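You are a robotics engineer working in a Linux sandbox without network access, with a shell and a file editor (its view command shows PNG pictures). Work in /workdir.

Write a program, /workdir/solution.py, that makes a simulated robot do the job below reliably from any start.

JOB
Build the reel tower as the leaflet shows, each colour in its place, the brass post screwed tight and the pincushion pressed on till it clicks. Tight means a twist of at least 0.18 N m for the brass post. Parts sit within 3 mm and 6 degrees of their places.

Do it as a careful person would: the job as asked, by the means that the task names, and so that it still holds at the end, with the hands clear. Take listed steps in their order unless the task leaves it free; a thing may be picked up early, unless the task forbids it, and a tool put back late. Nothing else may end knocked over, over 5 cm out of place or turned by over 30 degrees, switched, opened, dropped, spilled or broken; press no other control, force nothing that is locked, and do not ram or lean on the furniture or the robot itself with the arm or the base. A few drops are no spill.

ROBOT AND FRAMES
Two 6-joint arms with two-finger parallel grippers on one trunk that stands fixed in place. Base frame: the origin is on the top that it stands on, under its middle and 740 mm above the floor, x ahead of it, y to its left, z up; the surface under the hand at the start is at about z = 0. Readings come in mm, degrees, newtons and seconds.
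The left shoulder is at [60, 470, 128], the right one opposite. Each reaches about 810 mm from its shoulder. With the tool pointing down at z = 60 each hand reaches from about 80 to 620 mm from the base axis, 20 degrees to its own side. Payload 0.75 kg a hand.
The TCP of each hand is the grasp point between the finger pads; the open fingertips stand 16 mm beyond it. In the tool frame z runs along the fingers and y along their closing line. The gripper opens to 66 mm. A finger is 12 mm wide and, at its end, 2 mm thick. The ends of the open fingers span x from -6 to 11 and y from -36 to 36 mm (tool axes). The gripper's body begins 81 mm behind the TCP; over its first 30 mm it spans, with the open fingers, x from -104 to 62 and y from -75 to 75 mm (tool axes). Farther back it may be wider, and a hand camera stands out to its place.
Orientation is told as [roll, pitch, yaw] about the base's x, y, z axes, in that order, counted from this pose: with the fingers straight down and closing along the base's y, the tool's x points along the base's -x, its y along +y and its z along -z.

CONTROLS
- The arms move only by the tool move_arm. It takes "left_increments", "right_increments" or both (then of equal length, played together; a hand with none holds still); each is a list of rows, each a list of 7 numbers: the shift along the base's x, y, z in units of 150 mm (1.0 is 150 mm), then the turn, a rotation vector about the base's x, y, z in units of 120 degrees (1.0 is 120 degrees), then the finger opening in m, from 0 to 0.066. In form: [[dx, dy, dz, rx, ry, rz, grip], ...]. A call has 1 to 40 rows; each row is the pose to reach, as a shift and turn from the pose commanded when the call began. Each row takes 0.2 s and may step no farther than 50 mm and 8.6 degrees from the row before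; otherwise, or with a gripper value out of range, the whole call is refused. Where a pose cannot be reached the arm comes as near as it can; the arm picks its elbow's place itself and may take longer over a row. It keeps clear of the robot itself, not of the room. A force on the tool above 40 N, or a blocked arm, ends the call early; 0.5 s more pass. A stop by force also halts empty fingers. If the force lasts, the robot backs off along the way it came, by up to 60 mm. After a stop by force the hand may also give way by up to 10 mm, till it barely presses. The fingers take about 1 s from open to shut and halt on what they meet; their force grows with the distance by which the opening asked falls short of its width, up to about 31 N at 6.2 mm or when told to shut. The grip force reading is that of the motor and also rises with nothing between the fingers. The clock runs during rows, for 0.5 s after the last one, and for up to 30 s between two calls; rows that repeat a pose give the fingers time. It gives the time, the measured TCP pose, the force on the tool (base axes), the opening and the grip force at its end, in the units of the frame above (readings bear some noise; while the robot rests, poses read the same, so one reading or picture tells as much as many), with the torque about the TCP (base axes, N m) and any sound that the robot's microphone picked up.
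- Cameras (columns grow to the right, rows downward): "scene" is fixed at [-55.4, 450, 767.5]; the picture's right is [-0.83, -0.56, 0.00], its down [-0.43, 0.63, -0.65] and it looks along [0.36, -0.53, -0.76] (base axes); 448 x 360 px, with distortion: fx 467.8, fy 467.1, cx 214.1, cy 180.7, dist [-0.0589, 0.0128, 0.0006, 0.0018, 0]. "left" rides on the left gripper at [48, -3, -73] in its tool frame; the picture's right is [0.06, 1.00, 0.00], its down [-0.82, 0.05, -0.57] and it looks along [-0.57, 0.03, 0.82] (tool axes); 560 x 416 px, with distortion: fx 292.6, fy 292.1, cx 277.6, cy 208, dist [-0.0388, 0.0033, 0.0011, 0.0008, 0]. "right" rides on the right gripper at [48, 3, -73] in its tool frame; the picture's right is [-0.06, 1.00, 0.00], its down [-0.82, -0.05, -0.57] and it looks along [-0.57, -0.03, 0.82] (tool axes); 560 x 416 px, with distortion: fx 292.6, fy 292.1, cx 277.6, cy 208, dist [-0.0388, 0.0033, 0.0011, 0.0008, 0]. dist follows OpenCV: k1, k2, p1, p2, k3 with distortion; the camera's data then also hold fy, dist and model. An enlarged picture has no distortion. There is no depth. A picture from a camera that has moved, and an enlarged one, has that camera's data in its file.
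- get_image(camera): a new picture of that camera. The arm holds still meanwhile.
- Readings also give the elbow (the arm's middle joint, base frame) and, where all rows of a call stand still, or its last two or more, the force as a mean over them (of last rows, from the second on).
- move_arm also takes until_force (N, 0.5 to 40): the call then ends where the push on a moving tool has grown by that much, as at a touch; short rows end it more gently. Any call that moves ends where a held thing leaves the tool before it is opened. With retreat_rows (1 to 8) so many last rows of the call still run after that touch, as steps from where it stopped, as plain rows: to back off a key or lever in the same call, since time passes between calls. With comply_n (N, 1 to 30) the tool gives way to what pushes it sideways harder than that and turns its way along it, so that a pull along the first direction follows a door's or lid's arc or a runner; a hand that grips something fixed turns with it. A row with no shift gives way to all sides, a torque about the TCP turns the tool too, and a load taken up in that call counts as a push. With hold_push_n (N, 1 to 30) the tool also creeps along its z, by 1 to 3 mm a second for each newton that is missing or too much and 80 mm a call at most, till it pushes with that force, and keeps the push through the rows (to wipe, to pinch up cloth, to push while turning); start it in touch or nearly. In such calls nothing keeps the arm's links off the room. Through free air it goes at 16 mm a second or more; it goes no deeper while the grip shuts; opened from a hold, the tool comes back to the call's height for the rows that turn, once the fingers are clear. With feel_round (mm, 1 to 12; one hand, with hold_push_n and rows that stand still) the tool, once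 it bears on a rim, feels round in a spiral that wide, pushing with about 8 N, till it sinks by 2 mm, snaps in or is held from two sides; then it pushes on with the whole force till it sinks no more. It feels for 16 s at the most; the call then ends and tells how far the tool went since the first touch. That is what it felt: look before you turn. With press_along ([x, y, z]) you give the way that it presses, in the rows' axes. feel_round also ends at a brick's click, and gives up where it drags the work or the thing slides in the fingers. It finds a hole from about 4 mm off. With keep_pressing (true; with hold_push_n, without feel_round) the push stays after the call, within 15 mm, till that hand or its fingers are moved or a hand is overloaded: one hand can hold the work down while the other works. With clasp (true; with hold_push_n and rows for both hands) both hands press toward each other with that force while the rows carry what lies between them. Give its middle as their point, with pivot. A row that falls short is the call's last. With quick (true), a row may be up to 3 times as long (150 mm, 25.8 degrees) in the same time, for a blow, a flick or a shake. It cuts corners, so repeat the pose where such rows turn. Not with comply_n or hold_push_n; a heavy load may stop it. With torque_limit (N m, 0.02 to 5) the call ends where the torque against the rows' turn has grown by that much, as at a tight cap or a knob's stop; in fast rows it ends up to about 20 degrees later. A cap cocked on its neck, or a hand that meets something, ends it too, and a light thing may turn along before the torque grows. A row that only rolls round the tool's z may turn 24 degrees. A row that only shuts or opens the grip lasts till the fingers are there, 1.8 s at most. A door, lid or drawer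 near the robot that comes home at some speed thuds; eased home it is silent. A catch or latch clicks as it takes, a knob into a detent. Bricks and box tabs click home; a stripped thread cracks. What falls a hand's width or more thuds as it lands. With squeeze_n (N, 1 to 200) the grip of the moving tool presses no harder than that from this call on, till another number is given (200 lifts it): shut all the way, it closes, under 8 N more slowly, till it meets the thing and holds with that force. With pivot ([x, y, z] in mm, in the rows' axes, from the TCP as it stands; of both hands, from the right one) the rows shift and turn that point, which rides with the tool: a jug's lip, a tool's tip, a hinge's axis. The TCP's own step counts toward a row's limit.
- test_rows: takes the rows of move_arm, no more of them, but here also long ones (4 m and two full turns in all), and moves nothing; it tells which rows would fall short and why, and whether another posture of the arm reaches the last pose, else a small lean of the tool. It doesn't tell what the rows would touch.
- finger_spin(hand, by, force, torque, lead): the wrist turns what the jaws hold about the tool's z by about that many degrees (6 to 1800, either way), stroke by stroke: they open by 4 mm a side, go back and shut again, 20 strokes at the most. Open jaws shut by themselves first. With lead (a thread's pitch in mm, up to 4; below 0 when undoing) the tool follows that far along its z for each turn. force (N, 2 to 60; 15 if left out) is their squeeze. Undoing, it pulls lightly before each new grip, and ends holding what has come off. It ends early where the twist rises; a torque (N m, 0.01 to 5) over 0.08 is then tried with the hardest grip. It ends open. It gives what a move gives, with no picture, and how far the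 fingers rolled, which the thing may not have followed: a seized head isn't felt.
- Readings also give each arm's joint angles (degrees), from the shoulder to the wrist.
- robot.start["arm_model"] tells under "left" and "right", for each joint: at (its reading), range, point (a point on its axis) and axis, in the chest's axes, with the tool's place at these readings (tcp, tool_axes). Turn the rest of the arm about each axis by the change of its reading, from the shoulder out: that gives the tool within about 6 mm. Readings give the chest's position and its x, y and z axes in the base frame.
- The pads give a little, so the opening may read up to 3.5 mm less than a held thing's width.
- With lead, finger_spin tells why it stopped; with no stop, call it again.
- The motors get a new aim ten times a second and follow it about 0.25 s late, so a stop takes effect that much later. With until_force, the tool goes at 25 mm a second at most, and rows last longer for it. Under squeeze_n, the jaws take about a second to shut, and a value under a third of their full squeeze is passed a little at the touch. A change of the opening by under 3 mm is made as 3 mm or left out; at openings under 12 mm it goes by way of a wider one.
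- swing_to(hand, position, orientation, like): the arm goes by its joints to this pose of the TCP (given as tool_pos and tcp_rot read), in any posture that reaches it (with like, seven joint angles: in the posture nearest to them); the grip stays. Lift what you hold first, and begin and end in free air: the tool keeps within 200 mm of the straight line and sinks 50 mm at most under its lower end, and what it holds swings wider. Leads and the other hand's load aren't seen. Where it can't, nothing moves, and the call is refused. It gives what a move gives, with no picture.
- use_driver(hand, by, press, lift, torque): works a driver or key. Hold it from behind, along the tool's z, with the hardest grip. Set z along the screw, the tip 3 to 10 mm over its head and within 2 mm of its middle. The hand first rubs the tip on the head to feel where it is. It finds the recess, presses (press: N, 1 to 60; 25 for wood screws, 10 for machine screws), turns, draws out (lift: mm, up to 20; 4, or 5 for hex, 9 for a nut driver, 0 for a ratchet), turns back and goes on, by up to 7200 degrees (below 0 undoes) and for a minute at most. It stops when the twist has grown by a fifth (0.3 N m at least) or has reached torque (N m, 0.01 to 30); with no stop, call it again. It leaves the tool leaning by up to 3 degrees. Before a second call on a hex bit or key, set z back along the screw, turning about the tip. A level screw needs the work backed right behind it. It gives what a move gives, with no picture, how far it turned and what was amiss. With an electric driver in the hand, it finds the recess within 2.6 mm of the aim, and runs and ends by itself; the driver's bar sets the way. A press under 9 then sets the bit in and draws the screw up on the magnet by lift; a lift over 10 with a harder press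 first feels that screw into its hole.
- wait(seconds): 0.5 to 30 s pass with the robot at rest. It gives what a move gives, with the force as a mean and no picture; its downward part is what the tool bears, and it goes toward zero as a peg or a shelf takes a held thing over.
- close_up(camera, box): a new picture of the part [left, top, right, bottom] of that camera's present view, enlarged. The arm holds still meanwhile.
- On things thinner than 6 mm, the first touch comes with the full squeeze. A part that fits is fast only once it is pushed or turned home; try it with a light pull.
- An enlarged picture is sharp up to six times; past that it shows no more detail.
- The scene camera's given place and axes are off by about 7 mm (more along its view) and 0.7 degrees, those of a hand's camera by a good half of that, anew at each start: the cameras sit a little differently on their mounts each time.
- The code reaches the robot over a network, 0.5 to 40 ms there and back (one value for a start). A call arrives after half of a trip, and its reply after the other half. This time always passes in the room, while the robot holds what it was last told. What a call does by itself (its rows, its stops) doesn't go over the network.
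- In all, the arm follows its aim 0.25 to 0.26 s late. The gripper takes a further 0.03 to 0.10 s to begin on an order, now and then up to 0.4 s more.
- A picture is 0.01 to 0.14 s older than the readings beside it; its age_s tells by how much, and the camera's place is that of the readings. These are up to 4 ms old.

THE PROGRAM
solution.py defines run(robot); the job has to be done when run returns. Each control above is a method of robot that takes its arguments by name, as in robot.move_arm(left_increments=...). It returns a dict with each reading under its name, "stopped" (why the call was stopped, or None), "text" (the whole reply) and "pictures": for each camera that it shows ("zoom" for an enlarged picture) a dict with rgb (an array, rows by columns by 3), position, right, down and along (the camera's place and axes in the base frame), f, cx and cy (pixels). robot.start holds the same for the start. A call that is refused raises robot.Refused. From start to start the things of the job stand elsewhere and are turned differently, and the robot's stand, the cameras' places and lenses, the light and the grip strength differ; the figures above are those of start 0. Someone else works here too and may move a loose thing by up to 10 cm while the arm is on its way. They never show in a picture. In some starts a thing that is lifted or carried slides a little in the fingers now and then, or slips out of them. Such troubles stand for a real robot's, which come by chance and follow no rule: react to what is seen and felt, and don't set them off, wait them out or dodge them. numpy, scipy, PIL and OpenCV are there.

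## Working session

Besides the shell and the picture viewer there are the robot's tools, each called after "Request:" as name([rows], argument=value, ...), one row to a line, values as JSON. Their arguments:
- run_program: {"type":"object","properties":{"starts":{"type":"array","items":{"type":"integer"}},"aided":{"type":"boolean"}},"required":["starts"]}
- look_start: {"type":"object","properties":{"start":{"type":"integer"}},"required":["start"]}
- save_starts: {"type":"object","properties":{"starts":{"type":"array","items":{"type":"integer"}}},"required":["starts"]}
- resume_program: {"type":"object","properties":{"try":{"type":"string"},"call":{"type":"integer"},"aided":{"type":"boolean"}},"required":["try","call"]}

Start 0 reads:
clock: 0.0
left_tool_pos: [323.1, 266.0, 273.0]
left_tcp_rot: [0.5, 0.6, 0.0]
left_contact_force: [0.6, -0.9, 0.9]
left_wrist_torque: [-0.01, -0.05, 0.04]
left_grip_width: 66.0
left_finger_force: 0.0
left_joint angles: [37.8, -3.9, 0.0, 86.0, 0.0, 98.8, 37.8]
left_elbow: [91.0, 446.1, 431.0]
right_tool_pos: [348.7, -53.7, 224.7]
right_tcp_rot: [-0.8, 0.5, 0.4]
right_contact_force: [0.7, 0.6, 0.0]
right_wrist_torque: [0.01, 0.02, 0.0]
right_grip_width: 66.0
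right_finger_force: 0.1
right_joint angles: [55.2, 35.4, 0.0, 37.8, 0.0, 107.7, 54.9]
right_elbow: [187.1, -287.0, 337.9]
chest position: [-0.0, 0.2, 128.0]
chest axes: [[1.0, 0.0004, 0.0], [-0.0004, 1.0, 0.0], [0.0, 0.0, 1.0]]
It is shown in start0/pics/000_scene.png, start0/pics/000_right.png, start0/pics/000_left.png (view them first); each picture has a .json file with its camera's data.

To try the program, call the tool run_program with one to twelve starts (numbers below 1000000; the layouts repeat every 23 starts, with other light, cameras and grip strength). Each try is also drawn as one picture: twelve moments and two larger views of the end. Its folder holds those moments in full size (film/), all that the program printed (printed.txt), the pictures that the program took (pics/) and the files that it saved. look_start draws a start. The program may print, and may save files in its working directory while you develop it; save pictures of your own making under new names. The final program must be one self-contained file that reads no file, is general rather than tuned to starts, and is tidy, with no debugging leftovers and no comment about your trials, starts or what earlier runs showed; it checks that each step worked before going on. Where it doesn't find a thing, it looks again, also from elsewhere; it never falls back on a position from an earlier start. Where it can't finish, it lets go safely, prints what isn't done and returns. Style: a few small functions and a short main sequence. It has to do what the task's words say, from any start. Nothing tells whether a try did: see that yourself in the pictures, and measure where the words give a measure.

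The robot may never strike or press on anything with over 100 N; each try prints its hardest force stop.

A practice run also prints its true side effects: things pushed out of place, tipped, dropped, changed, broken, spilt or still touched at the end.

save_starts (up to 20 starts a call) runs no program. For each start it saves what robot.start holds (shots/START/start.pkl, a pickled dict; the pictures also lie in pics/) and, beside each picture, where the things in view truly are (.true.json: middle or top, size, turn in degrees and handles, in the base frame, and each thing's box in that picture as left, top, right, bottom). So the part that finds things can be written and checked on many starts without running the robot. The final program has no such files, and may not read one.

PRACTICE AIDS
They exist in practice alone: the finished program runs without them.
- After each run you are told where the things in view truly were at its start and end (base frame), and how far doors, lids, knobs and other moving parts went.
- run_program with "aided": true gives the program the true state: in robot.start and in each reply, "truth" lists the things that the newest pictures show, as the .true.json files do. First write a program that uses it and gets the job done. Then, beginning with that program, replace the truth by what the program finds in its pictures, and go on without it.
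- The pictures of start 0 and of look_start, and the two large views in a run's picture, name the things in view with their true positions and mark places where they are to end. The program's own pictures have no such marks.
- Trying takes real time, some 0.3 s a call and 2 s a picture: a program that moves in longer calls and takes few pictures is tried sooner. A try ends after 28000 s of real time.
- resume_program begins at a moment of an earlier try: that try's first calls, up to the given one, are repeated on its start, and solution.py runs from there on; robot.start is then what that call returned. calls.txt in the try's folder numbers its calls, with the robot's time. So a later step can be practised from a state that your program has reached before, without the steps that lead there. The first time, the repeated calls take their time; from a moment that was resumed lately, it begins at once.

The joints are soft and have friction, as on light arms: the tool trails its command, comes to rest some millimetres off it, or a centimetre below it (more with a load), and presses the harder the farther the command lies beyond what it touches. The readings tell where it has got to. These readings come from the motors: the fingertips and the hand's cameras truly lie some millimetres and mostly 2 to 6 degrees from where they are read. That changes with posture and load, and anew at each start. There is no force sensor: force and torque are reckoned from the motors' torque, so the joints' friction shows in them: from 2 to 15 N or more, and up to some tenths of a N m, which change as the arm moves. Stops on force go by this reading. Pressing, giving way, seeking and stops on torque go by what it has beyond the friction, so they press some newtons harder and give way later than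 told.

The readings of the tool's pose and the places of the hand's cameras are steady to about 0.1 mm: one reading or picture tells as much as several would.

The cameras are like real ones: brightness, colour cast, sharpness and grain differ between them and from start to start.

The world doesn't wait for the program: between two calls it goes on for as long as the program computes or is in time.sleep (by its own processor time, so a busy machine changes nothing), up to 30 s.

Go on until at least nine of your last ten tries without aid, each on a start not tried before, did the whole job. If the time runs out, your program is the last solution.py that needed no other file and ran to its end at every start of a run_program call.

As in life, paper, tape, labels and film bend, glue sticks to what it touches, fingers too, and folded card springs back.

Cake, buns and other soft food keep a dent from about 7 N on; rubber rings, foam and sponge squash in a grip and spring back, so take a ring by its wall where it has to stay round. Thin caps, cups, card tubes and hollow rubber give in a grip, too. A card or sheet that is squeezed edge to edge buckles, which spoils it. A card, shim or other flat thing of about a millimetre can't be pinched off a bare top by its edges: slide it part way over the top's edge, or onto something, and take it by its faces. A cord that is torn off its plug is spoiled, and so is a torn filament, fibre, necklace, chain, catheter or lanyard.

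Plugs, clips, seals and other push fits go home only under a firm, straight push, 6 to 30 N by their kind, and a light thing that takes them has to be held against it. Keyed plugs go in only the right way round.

```bash
cd /workdir; ls -laR . | head -50; cat start0/pics/*.json; nproc; python3 -V
```

```text
.:
total 16
drwxr-xr-x  4 agent agent 4096 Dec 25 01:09 .
drwxr-xr-x 22 root  root  4096 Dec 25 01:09 ..
drwxr-xr-x  2 agent agent 4096 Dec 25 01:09 pics
drwxr-xr-x  3 agent agent 4096 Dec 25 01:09 start0

./pics:
total 8
drwxr-xr-x 2 agent agent 4096 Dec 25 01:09 .
drwxr-xr-x 4 agent agent 4096 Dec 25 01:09 ..

./start0:
total 12
drwxr-xr-x 3 agent agent 4096 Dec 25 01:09 .
drwxr-xr-x 4 agent agent 4096 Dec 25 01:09 ..
drwxr-xr-x 2 agent agent 4096 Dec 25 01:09 pics

./start0/pics:
total 780
drwxr-xr-x 2 agent agent   4096 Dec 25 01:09 .
drwxr-xr-x 3 agent agent   4096 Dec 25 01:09 ..
-rw-r--r-- 1 agent agent    273 Jan  1  1970 000_left.json
-rw-r--r-- 1 agent agent 266550 Jan  1  1970 000_left.png
-rw-r--r-- 1 agent agent    274 Jan  1  1970 000_right.json
-rw-r--r-- 1 agent agent 270004 Jan  1  1970 000_right.png
-rw-r--r-- 1 agent agent    272 Jan  1  1970 000_scene.json
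-rw-r--r-- 1 agent agent 234204 Jan  1  1970 000_scene.png
{"position": [276.7, 263.9, 346.3], "right": [-0.0592, 0.9982, 0.0099], "down": [0.8226, 0.0432, 0.5669], "along": [0.5654, 0.0417, -0.8237], "f": 292.6, "cx": 277.6, "cy": 208.0, "fy": 292.1, "dist": [-0.0388, 0.0033, 0.0011, 0.0008, 0], "model": "radial", "age_s": 0.049}{"position": [301.7, -50.9, 297.7], "right": [0.0537, 0.9985, -0.0145], "down": [0.8221, -0.036, 0.5682], "along": [0.5668, -0.0425, -0.8228], "f": 292.6, "cx": 277.6, "cy": 208.0, "fy": 292.1, "dist": [-0.0388, 0.0033, 0.0011, 0.0008, 0], "model": "radial", "age_s": 0.044}{"position": [-55.4, 450.0, 767.5], "right": [-0.8256, -0.5643, 0.0], "down": [-0.431, 0.6305, -0.6456], "along": [0.3643, -0.533, -0.7637], "f": 467.8, "cx": 214.1, "cy": 180.7, "fy": 467.1, "dist": [-0.0589, 0.0128, 0.0006, 0.0018, 0], "model": "radial", "age_s": 0.104}2
Python 3.13.15
```

View /workdir/start0/pics/000_scene.png

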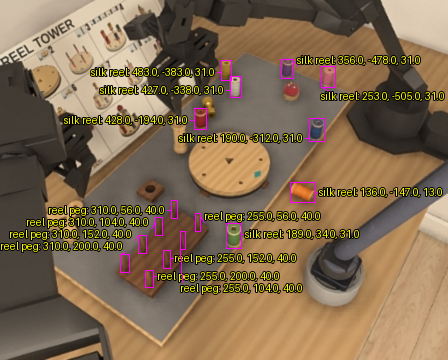

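View /workdir/start0/pics/000_right.png

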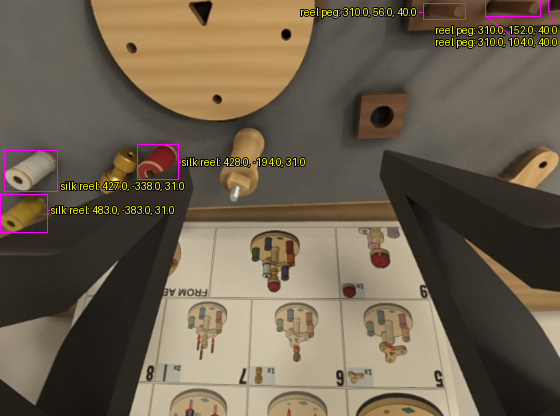

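View /workdir/start0/pics/000_left.png

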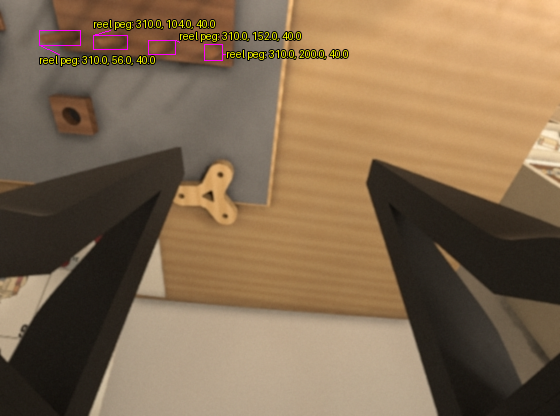

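Request:
save_starts(starts=[0,1,2,3,4,5,6,7,8,9,10,11,12,13,14,15,16,17,18,19])

```text
shots/0: start.pkl, pics/000_scene.true.json, pics/000_right.true.json, pics/000_left.true.json
shots/1: start.pkl, pics/000_scene.true.json, pics/000_right.true.json, pics/000_left.true.json
shots/2: start.pkl, pics/000_scene.true.json, pics/000_right.true.json, pics/000_left.true.json
shots/3: start.pkl, pics/000_scene.true.json, pics/000_right.true.json, pics/000_left.true.json
shots/4: start.pkl, pics/000_scene.true.json, pics/000_right.true.json, pics/000_left.true.json
shots/5: start.pkl, pics/000_scene.true.json, pics/000_right.true.json, pics/000_left.true.json
shots/6: start.pkl, pics/000_scene.true.json, pics/000_right.true.json, pics/000_left.true.json
shots/7: start.pkl, pics/000_scene.true.json, pics/000_right.true.json, pics/000_left.true.json
shots/8: start.pkl, pics/000_scene.true.json, pics/000_right.true.json, pics/000_left.true.json
shots/9: start.pkl, pics/000_scene.true.json, pics/000_right.true.json, pics/000_left.true.json
shots/10: start.pkl, pics/000_scene.true.json, pics/000_right.true.json, pics/000_left.true.json
shots/11: start.pkl, pics/000_scene.true.json, pics/000_right.true.json, pics/000_left.true.json
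shots/12: start.pkl, pics/000_scene.true.json, pics/000_right.true.json, pics/000_left.true.json
shots/13: start.pkl, pics/000_scene.true.json, pics/000_right.true.json, pics/000_left.true.json
shots/14: start.pkl, pics/000_scene.true.json, pics/000_right.true.json, pics/000_left.true.json
shots/15: start.pkl, pics/000_scene.true.json, pics/000_right.true.json, pics/000_left.true.json
shots/16: start.pkl, pics/000_scene.true.json, pics/000_right.true.json, pics/000_left.true.json
shots/17: start.pkl, pics/000_scene.true.json, pics/000_right.true.json, pics/000_left.true.json
shots/18: start.pkl, pics/000_scene.true.json, pics/000_right.true.json, pics/000_left.true.json
shots/19: start.pkl, pics/000_scene.true.json, pics/000_right.true.json, pics/000_left.true.json
```

Request:
look_start(start=1)

```text
clock: 0.0
left_tool_pos: [357.4, 373.1, 285.5]
left_tcp_rot: [0.2, 0.6, 0.0]
left_contact_force: [-0.4, 0.2, 0.3]
left_wrist_torque: [-0.02, -0.01, 0.0]
left_grip_width: 65.9
left_finger_force: 0.1
left_joint angles: [18.1, -7.6, 0.0, 87.6, 0.0, 100.7, 18.0]
left_elbow: [79.0, 464.0, 433.1]
right_tool_pos: [395.6, -469.9, 203.6]
right_tcp_rot: [-0.1, 0.8, 0.2]
right_contact_force: [-0.2, 0.0, -0.3]
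right_wrist_torque: [0.0, 0.0, 0.0]
right_grip_width: 65.9
right_finger_force: 0.0
right_joint angles: [0.1, -3.8, 0.0, 99.2, -0.1, 85.4, -0.2]
right_elbow: [100.1, -470.0, 431.2]
chest position: [0.0, -0.1, 128.1]
chest axes: [[1.0, 0.0, 0.0], [0.0, 1.0, 0.0], [0.0, 0.0, 1.0]]
pictures: runs/002_start1/pics/000_scene.png, runs/002_start1/pics/000_right.png, runs/002_start1/pics/000_left.png
```

```bash
cd /workdir; ls -R shots/0 runs; cat shots/0/pics/*.true.json; python3 -c "
import pickle
s=pickle.load(open('shots/0/start.pkl','rb'))
for k,v in s.items():
    if k=='pictures':
        for c,p in v.items(): print(c,{a:(b if a!='rgb' else b.shape) for a,b in p.items()})
    else: print(k,repr(v))
"
```

```text
runs:
002_start1

runs/002_start1:
pics

runs/002_start1/pics:
000_left.json
000_left.png
000_right.json
000_right.png
000_scene.json
000_scene.png

shots/0:
pics
start.pkl

shots/0/pics:
000_left.json
000_left.png
000_left.true.json
000_right.json
000_right.png
000_right.true.json
000_scene.json
000_scene.png
000_scene.true.json
{"time_s": 0.0, "things": [{"name": "reel peg", "centre": [255.0, 200.0, 40.0], "size": [8.0, 8.0, 62.0], "yaw": -90.0, "tilt": 0, "foot_top_z": [9.0, 71.0]}, {"name": "silk reel", "centre": [428.0, -194.0, 31.0], "size": [26.0, 26.0, 44.0], "yaw": -130.0, "tilt": 0, "foot_top_z": [9.0, 53.0]}, {"name": "reel peg", "centre": [255.0, 152.0, 40.0], "size": [8.0, 8.0, 62.0], "yaw": -90.0, "tilt": 0, "foot_top_z": [9.0, 71.0]}, {"name": "silk reel", "centre": [136.0, -147.0, 13.0], "size": [26.0, 26.0, 44.0], "yaw": -88.0, "tilt": 90, "foot_top_z": [-3.0, 29.0]}, {"name": "reel peg", "centre": [255.0, 104.0, 40.0], "size": [8.0, 8.0, 62.0], "yaw": -90.0, "tilt": 0, "foot_top_z": [9.0, 71.0]}, {"name": "silk reel", "centre": [483.0, -383.0,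 31.0], "size": [26.0, 26.0, 44.0], "yaw": 60.0, "tilt": 0, "foot_top_z": [9.0, 53.0]}, {"name": "reel peg", "centre": [255.0, 56.0, 40.0], "size": [8.0, 8.0, 62.0], "yaw": -90.0, "tilt": 0, "foot_top_z": [9.0, 71.0]}, {"name": "silk reel", "centre": [189.0, 34.0, 31.0], "size": [26.0, 26.0, 44.0], "yaw": 8.0, "tilt": 0, "foot_top_z": [9.0, 53.0]}, {"name": "reel peg", "centre": [310.0, 200.0, 40.0], "size": [8.0, 8.0, 62.0], "yaw": -90.0, "tilt": 0, "foot_top_z": [9.0, 71.0], "box": [204, 44, 222, 60]}, {"name": "silk reel", "centre": [190.0, -312.0, 31.0], "size": [26.0, 26.0, 44.0], "yaw": -91.0, "tilt": 0, "foot_top_z": [9.0, 53.0]}, {"name": "reel peg", "centre": [310.0, 152.0, 40.0], "size": [8.0, 8.0, 62.0], "yaw": -90.0, "tilt": 0, "foot_top_z": [9.0, 71.0], "box": [148, 40, 175, 54]}, {"name": "silk reel", "centre": [356.0, -478.0, 31.0], "size": [26.0, 26.0, 44.0], "yaw": 115.0, "tilt": 0, "foot_top_z": [9.0, 53.0]}, {"name": "reel peg", "centre": [310.0, 104.0, 40.0], "size": [8.0, 8.0, 62.0], "yaw": -90.0, "tilt": 0, "foot_top_z": [9.0, 71.0], "box": [93, 35, 127, 49]}, {"name": "silk reel", "centre": [253.0, -505.0, 31.0], "size": [26.0, 26.0, 44.0], "yaw": -154.0, "tilt": 0, "foot_top_z": [9.0, 53.0]}, {"name": "reel peg", "centre": [310.0, 56.0, 40.0], "size": [8.0, 8.0, 62.0], "yaw": -90.0, "tilt": 0, "foot_top_z": [9.0, 71.0], "box": [39, 30, 80, 45]}, {"name": "silk reel", "centre": [427.0, -338.0, 31.0], "size": [26.0, 26.0, 44.0], "yaw": -175.0, "tilt": 0, "foot_top_z": [9.0, 53.0]}]}{"time_s": 0.0, "things": [{"name": "reel peg", "centre": [255.0, 200.0, 40.0], "size": [8.0, 8.0, 62.0], "yaw": -90.0, "tilt": 0, "foot_top_z": [9.0, 71.0]}, {"name": "silk reel", "centre": [428.0, -194.0, 31.0], "size": [26.0, 26.0, 44.0], "yaw": -130.0, "tilt": 0, "foot_top_z":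 [9.0, 53.0], "box": [137, 144, 178, 179]}, {"name": "reel peg", "centre": [255.0, 152.0, 40.0], "size": [8.0, 8.0, 62.0], "yaw": -90.0, "tilt": 0, "foot_top_z": [9.0, 71.0]}, {"name": "silk reel", "centre": [136.0, -147.0, 13.0], "size": [26.0, 26.0, 44.0], "yaw": -88.0, "tilt": 90, "foot_top_z": [-3.0, 29.0]}, {"name": "reel peg", "centre": [255.0, 104.0, 40.0], "size": [8.0, 8.0, 62.0], "yaw": -90.0, "tilt": 0, "foot_top_z": [9.0, 71.0]}, {"name": "silk reel", "centre": [483.0, -383.0, 31.0], "size": [26.0, 26.0, 44.0], "yaw": 60.0, "tilt": 0, "foot_top_z": [9.0, 53.0], "box": [0, 194, 47, 232]}, {"name": "reel peg", "centre": [255.0, 56.0, 40.0], "size": [8.0, 8.0, 62.0], "yaw": -90.0, "tilt": 0, "foot_top_z": [9.0, 71.0]}, {"name": "silk reel", "centre": [189.0, 34.0, 31.0], "size": [26.0, 26.0, 44.0], "yaw": 8.0, "tilt": 0, "foot_top_z": [9.0, 53.0]}, {"name": "reel peg", "centre": [310.0, 200.0, 40.0], "size": [8.0, 8.0, 62.0], "yaw": -90.0, "tilt": 0, "foot_top_z": [9.0, 71.0]}, {"name": "silk reel", "centre": [190.0, -312.0, 31.0], "size": [26.0, 26.0, 44.0], "yaw": -91.0, "tilt": 0, "foot_top_z": [9.0, 53.0]}, {"name": "reel peg", "centre": [310.0, 152.0, 40.0], "size": [8.0, 8.0, 62.0], "yaw": -90.0, "tilt": 0, "foot_top_z": [9.0, 71.0], "box": [548, -2, 563, 11]}, {"name": "silk reel", "centre": [356.0, -478.0, 31.0], "size": [26.0, 26.0, 44.0], "yaw": 115.0, "tilt": 0, "foot_top_z": [9.0, 53.0]}, {"name": "reel peg", "centre": [310.0, 104.0, 40.0], "size": [8.0, 8.0, 62.0], "yaw": -90.0, "tilt": 0, "foot_top_z": [9.0, 71.0], "box": [485, -1, 540, 16]}, {"name": "silk reel", "centre": [253.0, -505.0, 31.0], "size": [26.0, 26.0, 44.0], "yaw": -154.0, "tilt": 0, "foot_top_z": [9.0, 53.0]}, {"name": "reel peg", "centre": [310.0, 56.0, 40.0], "size": [8.0, 8.0, 62.0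], "yaw": -90.0, "tilt": 0, "foot_top_z": [9.0, 71.0], "box": [423, 3, 465, 19]}, {"name": "silk reel", "centre": [427.0, -338.0, 31.0], "size": [26.0, 26.0, 44.0], "yaw": -175.0, "tilt": 0, "foot_top_z": [9.0, 53.0], "box": [4, 150, 57, 191]}]}{"time_s": 0.0, "things": [{"name": "reel peg", "centre": [255.0, 200.0, 40.0], "size": [8.0, 8.0, 62.0], "yaw": -90.0, "tilt": 0, "foot_top_z": [9.0, 71.0], "box": [145, 270, 153, 287]}, {"name": "silk reel", "centre": [428.0, -194.0, 31.0], "size": [26.0, 26.0, 44.0], "yaw": -130.0, "tilt": 0, "foot_top_z": [9.0, 53.0], "box": [194, 108, 206, 129]}, {"name": "reel peg", "centre": [255.0, 152.0, 40.0], "size": [8.0, 8.0, 62.0], "yaw": -90.0, "tilt": 0, "foot_top_z": [9.0, 71.0], "box": [163, 250, 170, 268]}, {"name": "silk reel", "centre": [136.0, -147.0, 13.0], "size": [26.0, 26.0, 44.0], "yaw": -88.0, "tilt": 90, "foot_top_z": [-3.0, 29.0], "box": [290, 182, 315, 202]}, {"name": "reel peg", "centre": [255.0, 104.0, 40.0], "size": [8.0, 8.0, 62.0], "yaw": -90.0, "tilt": 0, "foot_top_z": [9.0, 71.0], "box": [180, 231, 185, 249]}, {"name": "silk reel", "centre": [483.0, -383.0, 31.0], "size": [26.0, 26.0, 44.0], "yaw": 60.0, "tilt": 0, "foot_top_z": [9.0, 53.0], "box": [221, 60, 231, 80]}, {"name": "reel peg", "centre": [255.0, 56.0, 40.0], "size": [8.0, 8.0, 62.0], "yaw": -90.0, "tilt": 0, "foot_top_z": [9.0, 71.0], "box": [195, 213, 200, 231]}, {"name": "silk reel", "centre": [189.0, 34.0, 31.0], "size": [26.0, 26.0, 44.0], "yaw": 8.0, "tilt": 0, "foot_top_z": [9.0, 53.0], "box": [226, 223, 241, 248]}, {"name": "reel peg", "centre": [310.0, 200.0, 40.0], "size": [8.0, 8.0, 62.0], "yaw": -90.0, "tilt": 0, "foot_top_z": [9.0, 71.0], "box": [120, 254, 129, 272]}, {"name": "silk reel", "centre": [190.0, -312.0, 31.0], "size": [26.0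, 26.0, 44.0], "yaw": -91.0, "tilt": 0, "foot_top_z": [9.0, 53.0], "box": [309, 118, 324, 141]}, {"name": "reel peg", "centre": [310.0, 152.0, 40.0], "size": [8.0, 8.0, 62.0], "yaw": -90.0, "tilt": 0, "foot_top_z": [9.0, 71.0], "box": [138, 235, 146, 253]}, {"name": "silk reel", "centre": [356.0, -478.0, 31.0], "size": [26.0, 26.0, 44.0], "yaw": 115.0, "tilt": 0, "foot_top_z": [9.0, 53.0], "box": [281, 59, 293, 78]}, {"name": "reel peg", "centre": [310.0, 104.0, 40.0], "size": [8.0, 8.0, 62.0], "yaw": -90.0, "tilt": 0, "foot_top_z": [9.0, 71.0], "box": [155, 217, 162, 235]}, {"name": "silk reel", "centre": [253.0, -505.0, 31.0], "size": [26.0, 26.0, 44.0], "yaw": -154.0, "tilt": 0, "foot_top_z": [9.0, 53.0], "box": [321, 66, 335, 87]}, {"name": "reel peg", "centre": [310.0, 56.0, 40.0], "size": [8.0, 8.0, 62.0], "yaw": -90.0, "tilt": 0, "foot_top_z": [9.0, 71.0], "box": [171, 200, 177, 218]}, {"name": "silk reel", "centre": [427.0, -338.0, 31.0], "size": [26.0, 26.0, 44.0], "yaw": -175.0, "tilt": 0, "foot_top_z": [9.0, 53.0], "box": [230, 76, 241, 97]}]}stopped None
text 'clock: 0.0\nleft_tool_pos: [323.1, 266.0, 273.0]\nleft_tcp_rot: [0.5, 0.6, 0.0]\nleft_contact_force: [0.6, -0.9, 0.9]\nleft_wrist_torque: [-0.01, -0.05, 0.04]\nleft_grip_width: 66.0\nleft_finger_force: 0.0\nleft_joint angles: [37.8, -3.9, 0.0, 86.0, 0.0, 98.8, 37.8]\nleft_elbow: [91.0, 446.1, 431.0]\nright_tool_pos: [348.7, -53.7, 224.7]\nright_tcp_rot: [-0.8, 0.5, 0.4]\nright_contact_force: [0.7, 0.6, 0.0]\nright_wrist_torque: [0.01, 0.02, 0.0]\nright_grip_width: 66.0\nright_finger_force: 0.1\nright_joint angles: [55.2, 35.4, 0.0, 37.8, 0.0, 107.7, 54.9]\nright_elbow: [187.1, -287.0, 337.9]\nchest position: [-0.0, 0.2, 128.0]\nchest axes: [[1.0, 0.0004, 0.0], [-0.0004, 1.0, 0.0], [0.0, 0.0, 1.0]]'
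clock 0.0
left_tool_pos [323.1, 266.0, 273.0]
left_tcp_rot [0.5, 0.6, 0.0]
left_contact_force [0.6, -0.9, 0.9]
left_wrist_torque [-0.01, -0.05, 0.04]
left_grip_width 66.0
left_finger_force 0.0
left_joint angles [37.8, -3.9, 0.0, 86.0, 0.0, 98.8, 37.8]
left_elbow [91.0, 446.1, 431.0]
right_tool_pos [348.7, -53.7, 224.7]
right_tcp_rot [-0.8, 0.5, 0.4]
right_contact_force [0.7, 0.6, 0.0]
right_wrist_torque [0.01, 0.02, 0.0]
right_grip_width 66.0
right_finger_force 0.1
right_joint angles [55.2, 35.4, 0.0, 37.8, 0.0, 107.7, 54.9]
right_elbow [187.1, -287.0, 337.9]
chest position [-0.0, 0.2, 128.0]
chest axes [[1.0, 0.0004, 0.0], [-0.0004, 1.0, 0.0], [0.0, 0.0, 1.0]]
scene {'position': array([-55.4, 450. , 767.5]), 'right': array([-0.8256, -0.5643,  0.    ]), 'down': array([-0.431 ,  0.6305, -0.6456]), 'along': array([ 0.3643, -0.533 , -0.7637]), 'f': 467.8, 'cx': 214.1, 'cy': 180.7, 'fy': 467.1, 'dist': array([-0.0589,  0.0128,  0.0006,  0.0018,  0.    ]), 'model': 'radial', 'age_s': 0.104, 'rgb': (360, 448, 3)}
right {'position': array([301.7, -50.9, 297.7]), 'right': array([ 0.0537,  0.9985, -0.0145]), 'down': array([ 0.8221, -0.036 ,  0.5682]), 'along': array([ 0.5668, -0.0425, -0.8228]), 'f': 292.6, 'cx': 277.6, 'cy': 208.0, 'fy': 292.1, 'dist': array([-0.0388,  0.0033,  0.0011,  0.0008,  0.    ]), 'model': 'radial', 'age_s': 0.044, 'rgb': (416, 560, 3)}
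left {'position': array([276.7, 263.9, 346.3]), 'right': array([-0.0592,  0.9982,  0.0099]), 'down': array([0.8226, 0.0432, 0.5669]), 'along': array([ 0.5654,  0.0417, -0.8237]), 'f': 292.6, 'cx': 277.6, 'cy': 208.0, 'fy': 292.1, 'dist': array([-0.0388,  0.0033,  0.0011,  0.0008,  0.    ]), 'model': 'radial', 'age_s': 0.049, 'rgb': (416, 560, 3)}
arm_model {'left': {'at': [37.83, -3.93, 0.0, 86.0, -0.02, 98.76, 37.75], 'range': [[-175.0, 175.0], [-104.0, 70.0], [0.0, 0.0], [2.0, 178.0], [-175.0, 175.0], [-105.0, 126.0], [-175.0, 175.0]], 'point': [[60.0, 470.0, -48.0], [60.0, 470.0, 0.0], [60.0, 470.0, 0.0], [90.7, 446.2, 303.4], [247.1, 324.7, 331.0], [325.4, 263.9, 344.8], [324.2, 264.9, 240.0]], 'axis': [[0.0, 0.0, -1.0], [0.6134, 0.7898, 0.0], [0.0, 0.0, 0.0], [0.6134, 0.7898, 0.0], [-0.7823, 0.6075, -0.1378], [0.6133, 0.7898, 0.0004], [0.0113, -0.0093, 0.9999]], 'slides': [False, False, False, False, False, False, False], 'tcp': [323.2, 265.8, 145.0], 'tool_axes': [[-0.9999, 0.0005, 0.0105], [0.0006, 1.0, 0.0093], [-0.0105, 0.0093, -0.9999]]}, 'right': {'at': [55.25, 35.44, 0.0, 37.84, 0.02, 107.71, 54.86], 'range': [[-175.0, 175.0], [-104.0, 70.0], [0.0, 0.0], [2.0, 178.0], [-175.0, 175.0], [-105.0, 126.0], [-175.0, 175.0]], 'point': [[60.0, -470.0, -48.0], [60.0, -470.0, 0.0], [60.0, -470.0, 0.0], [186.8, -287.2, 209.9], [296.0, -129.9, 267.5], [350.6, -51.2, 296.3], [349.5, -52.6, 191.6]], 'axis': [[0.0, 0.0, 1.0], [-0.8216, 0.5701, 0.0], [0.0, 0.0, 0.0], [-0.8216, 0.5701, 0.0], [0.5459, 0.7868, 0.2878], [-0.8217, 0.57, 0.0004], [-0.0101, -0.0139, -0.9999]], 'slides': [False, False, False, False, False, False, False], 'tcp': [348.6, -53.9, 96.6], 'tool_axes': [[-0.9999, -0.0061, 0.0094], [-0.0062, 0.9999, -0.0138], [-0.0093, -0.0138, -0.9999]]}}
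```

```bash
cd /workdir; cat > montage.py <<'E'
import sys
from PIL import Image
def montage(files,out,cols=3,scale=1.0):
    ims=[Image.open(f).convert('RGB') for f in files]
    ims=[i.resize((int(i.width*scale),int(i.height*scale)),Image.LANCZOS) for i in ims]
    w=max(i.width for i in ims);h=max(i.height for i in ims)
    rows=(len(ims)+cols-1)//cols
    M=Image.new('RGB',(w*cols,h*rows))
    for k,i in enumerate(ims): M.paste(i,((k%cols)*w,(k//cols)*h))
    M.save(out)
if __name__=='__main__':
    montage(sys.argv[4:],sys.argv[1],int(sys.argv[2]),float(sys.argv[3]))
E
python3 montage.py pics/m1.png 3 1.3 shots/{0,1,2,3,4,5,6,7,8}/pics/000_scene.png
```

```text
(no output)
```

View /workdir/pics/m1.png

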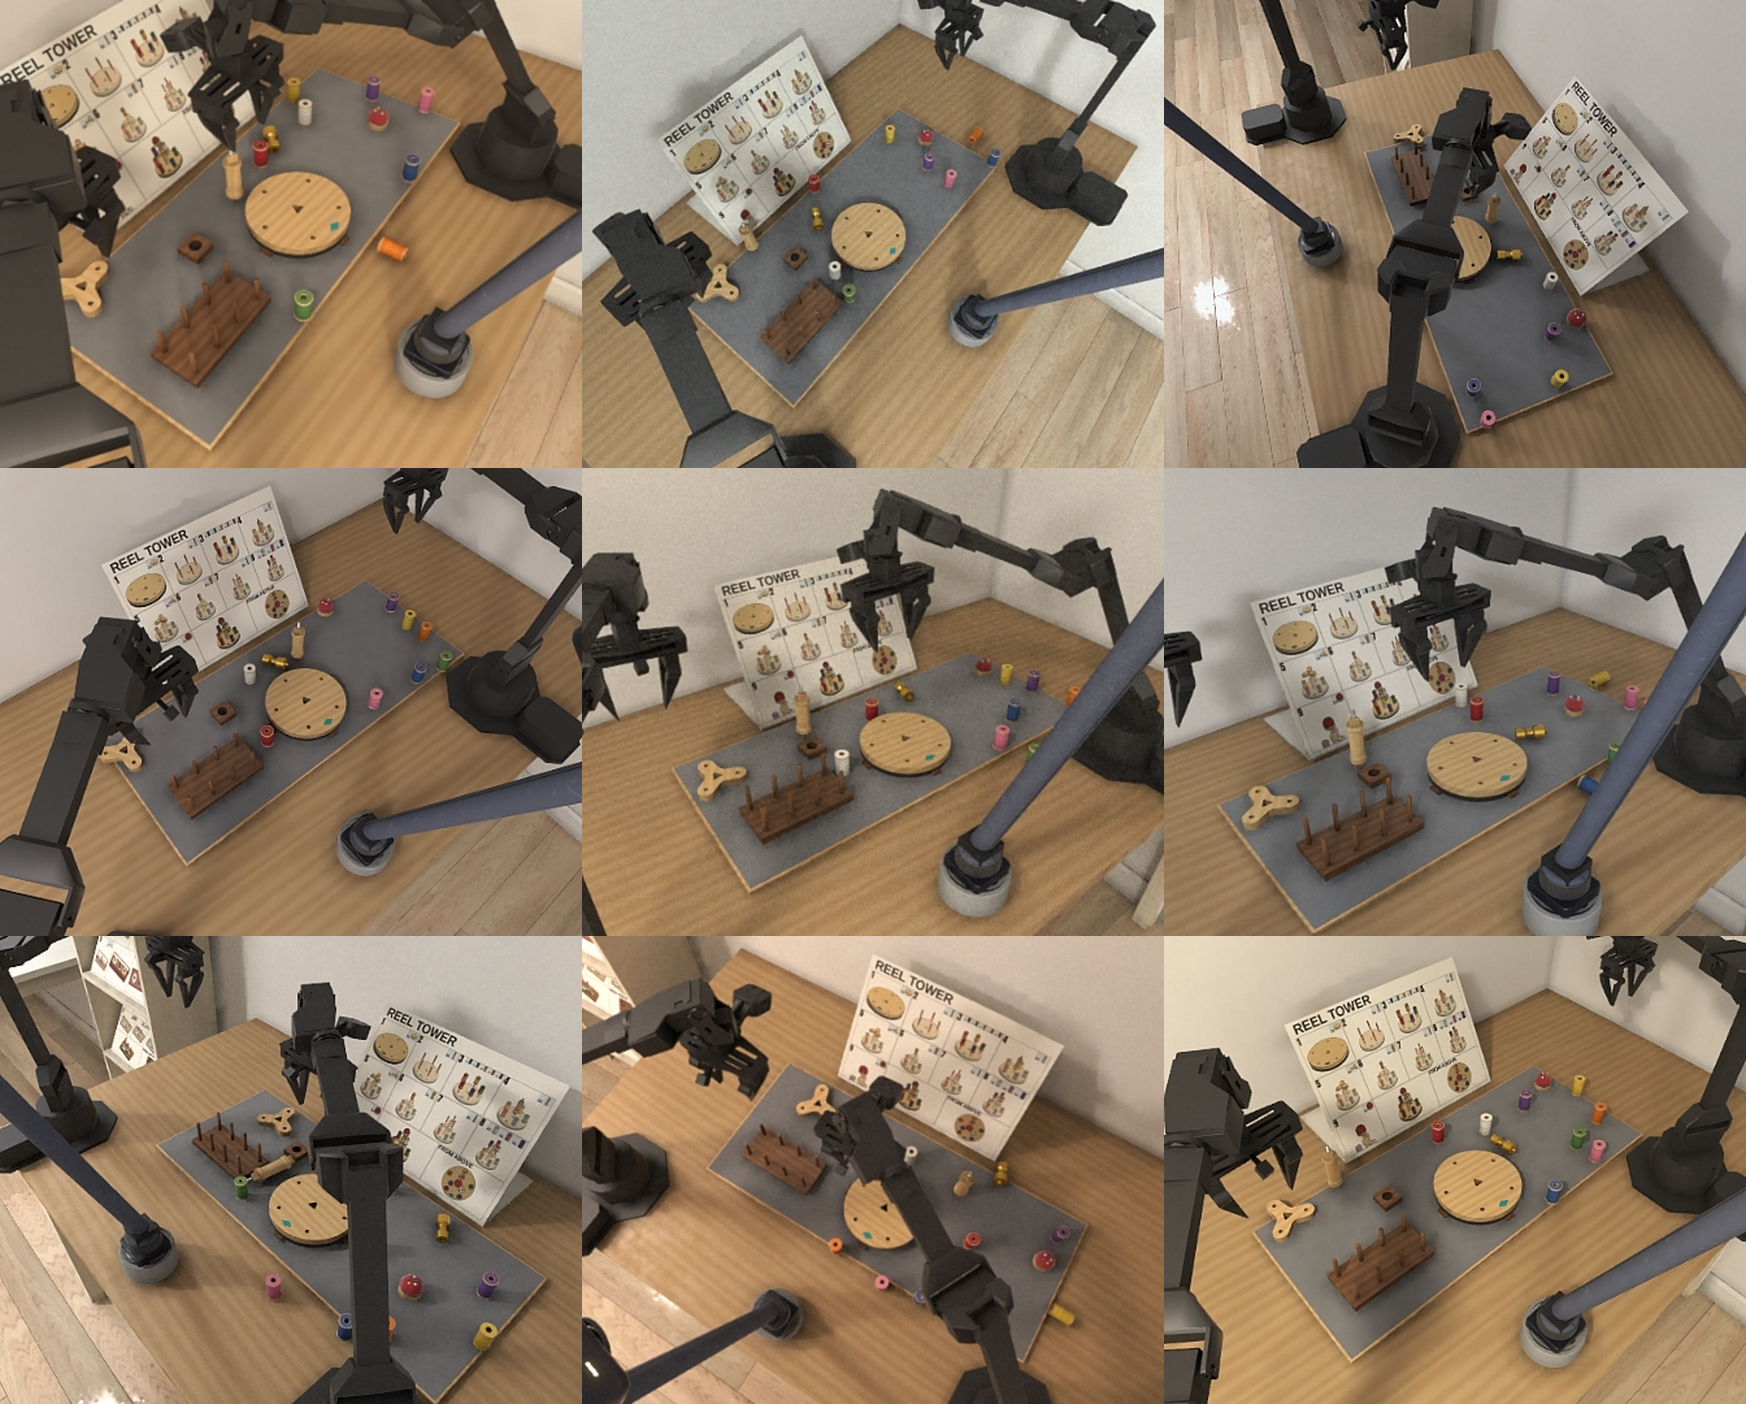

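Request:
save_starts(starts=[20,21,22,23,24,25,26,27,28,29,30,31,32,33,34,35,36,37,38,39])

```text
shots/20: start.pkl, pics/000_scene.true.json, pics/000_right.true.json, pics/000_left.true.json
shots/21: start.pkl, pics/000_scene.true.json, pics/000_right.true.json, pics/000_left.true.json
shots/22: start.pkl, pics/000_scene.true.json, pics/000_right.true.json, pics/000_left.true.json
shots/23: start.pkl, pics/000_scene.true.json, pics/000_right.true.json, pics/000_left.true.json
shots/24: start.pkl, pics/000_scene.true.json, pics/000_right.true.json, pics/000_left.true.json
shots/25: start.pkl, pics/000_scene.true.json, pics/000_right.true.json, pics/000_left.true.json
shots/26: start.pkl, pics/000_scene.true.json, pics/000_right.true.json, pics/000_left.true.json
shots/27: start.pkl, pics/000_scene.true.json, pics/000_right.true.json, pics/000_left.true.json
shots/28: start.pkl, pics/000_scene.true.json, pics/000_right.true.json, pics/000_left.true.json
shots/29: start.pkl, pics/000_scene.true.json, pics/000_right.true.json, pics/000_left.true.json
shots/30: start.pkl, pics/000_scene.true.json, pics/000_right.true.json, pics/000_left.true.json
shots/31: start.pkl, pics/000_scene.true.json, pics/000_right.true.json, pics/000_left.true.json
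shots/32: start.pkl, pics/000_scene.true.json, pics/000_right.true.json, pics/000_left.true.json
shots/33: start.pkl, pics/000_scene.true.json, pics/000_right.true.json, pics/000_left.true.json
shots/34: start.pkl, pics/000_scene.true.json, pics/000_right.true.json, pics/000_left.true.json
shots/35: start.pkl, pics/000_scene.true.json, pics/000_right.true.json, pics/000_left.true.json
shots/36: start.pkl, pics/000_scene.true.json, pics/000_right.true.json, pics/000_left.true.json
shots/37: start.pkl, pics/000_scene.true.json, pics/000_right.true.json, pics/000_left.true.json
shots/38: start.pkl, pics/000_scene.true.json, pics/000_right.true.json, pics/000_left.true.json
shots/39: start.pkl, pics/000_scene.true.json, pics/000_right.true.json, pics/000_left.true.json
```

```bash
cd /workdir; python3 montage.py pics/m1.png 4 1.1 shots/{9,10,11,12,13,14,15,16,17,18,19,20,21,22,23,24}/pics/000_scene.png
```

```text
(no output)
```

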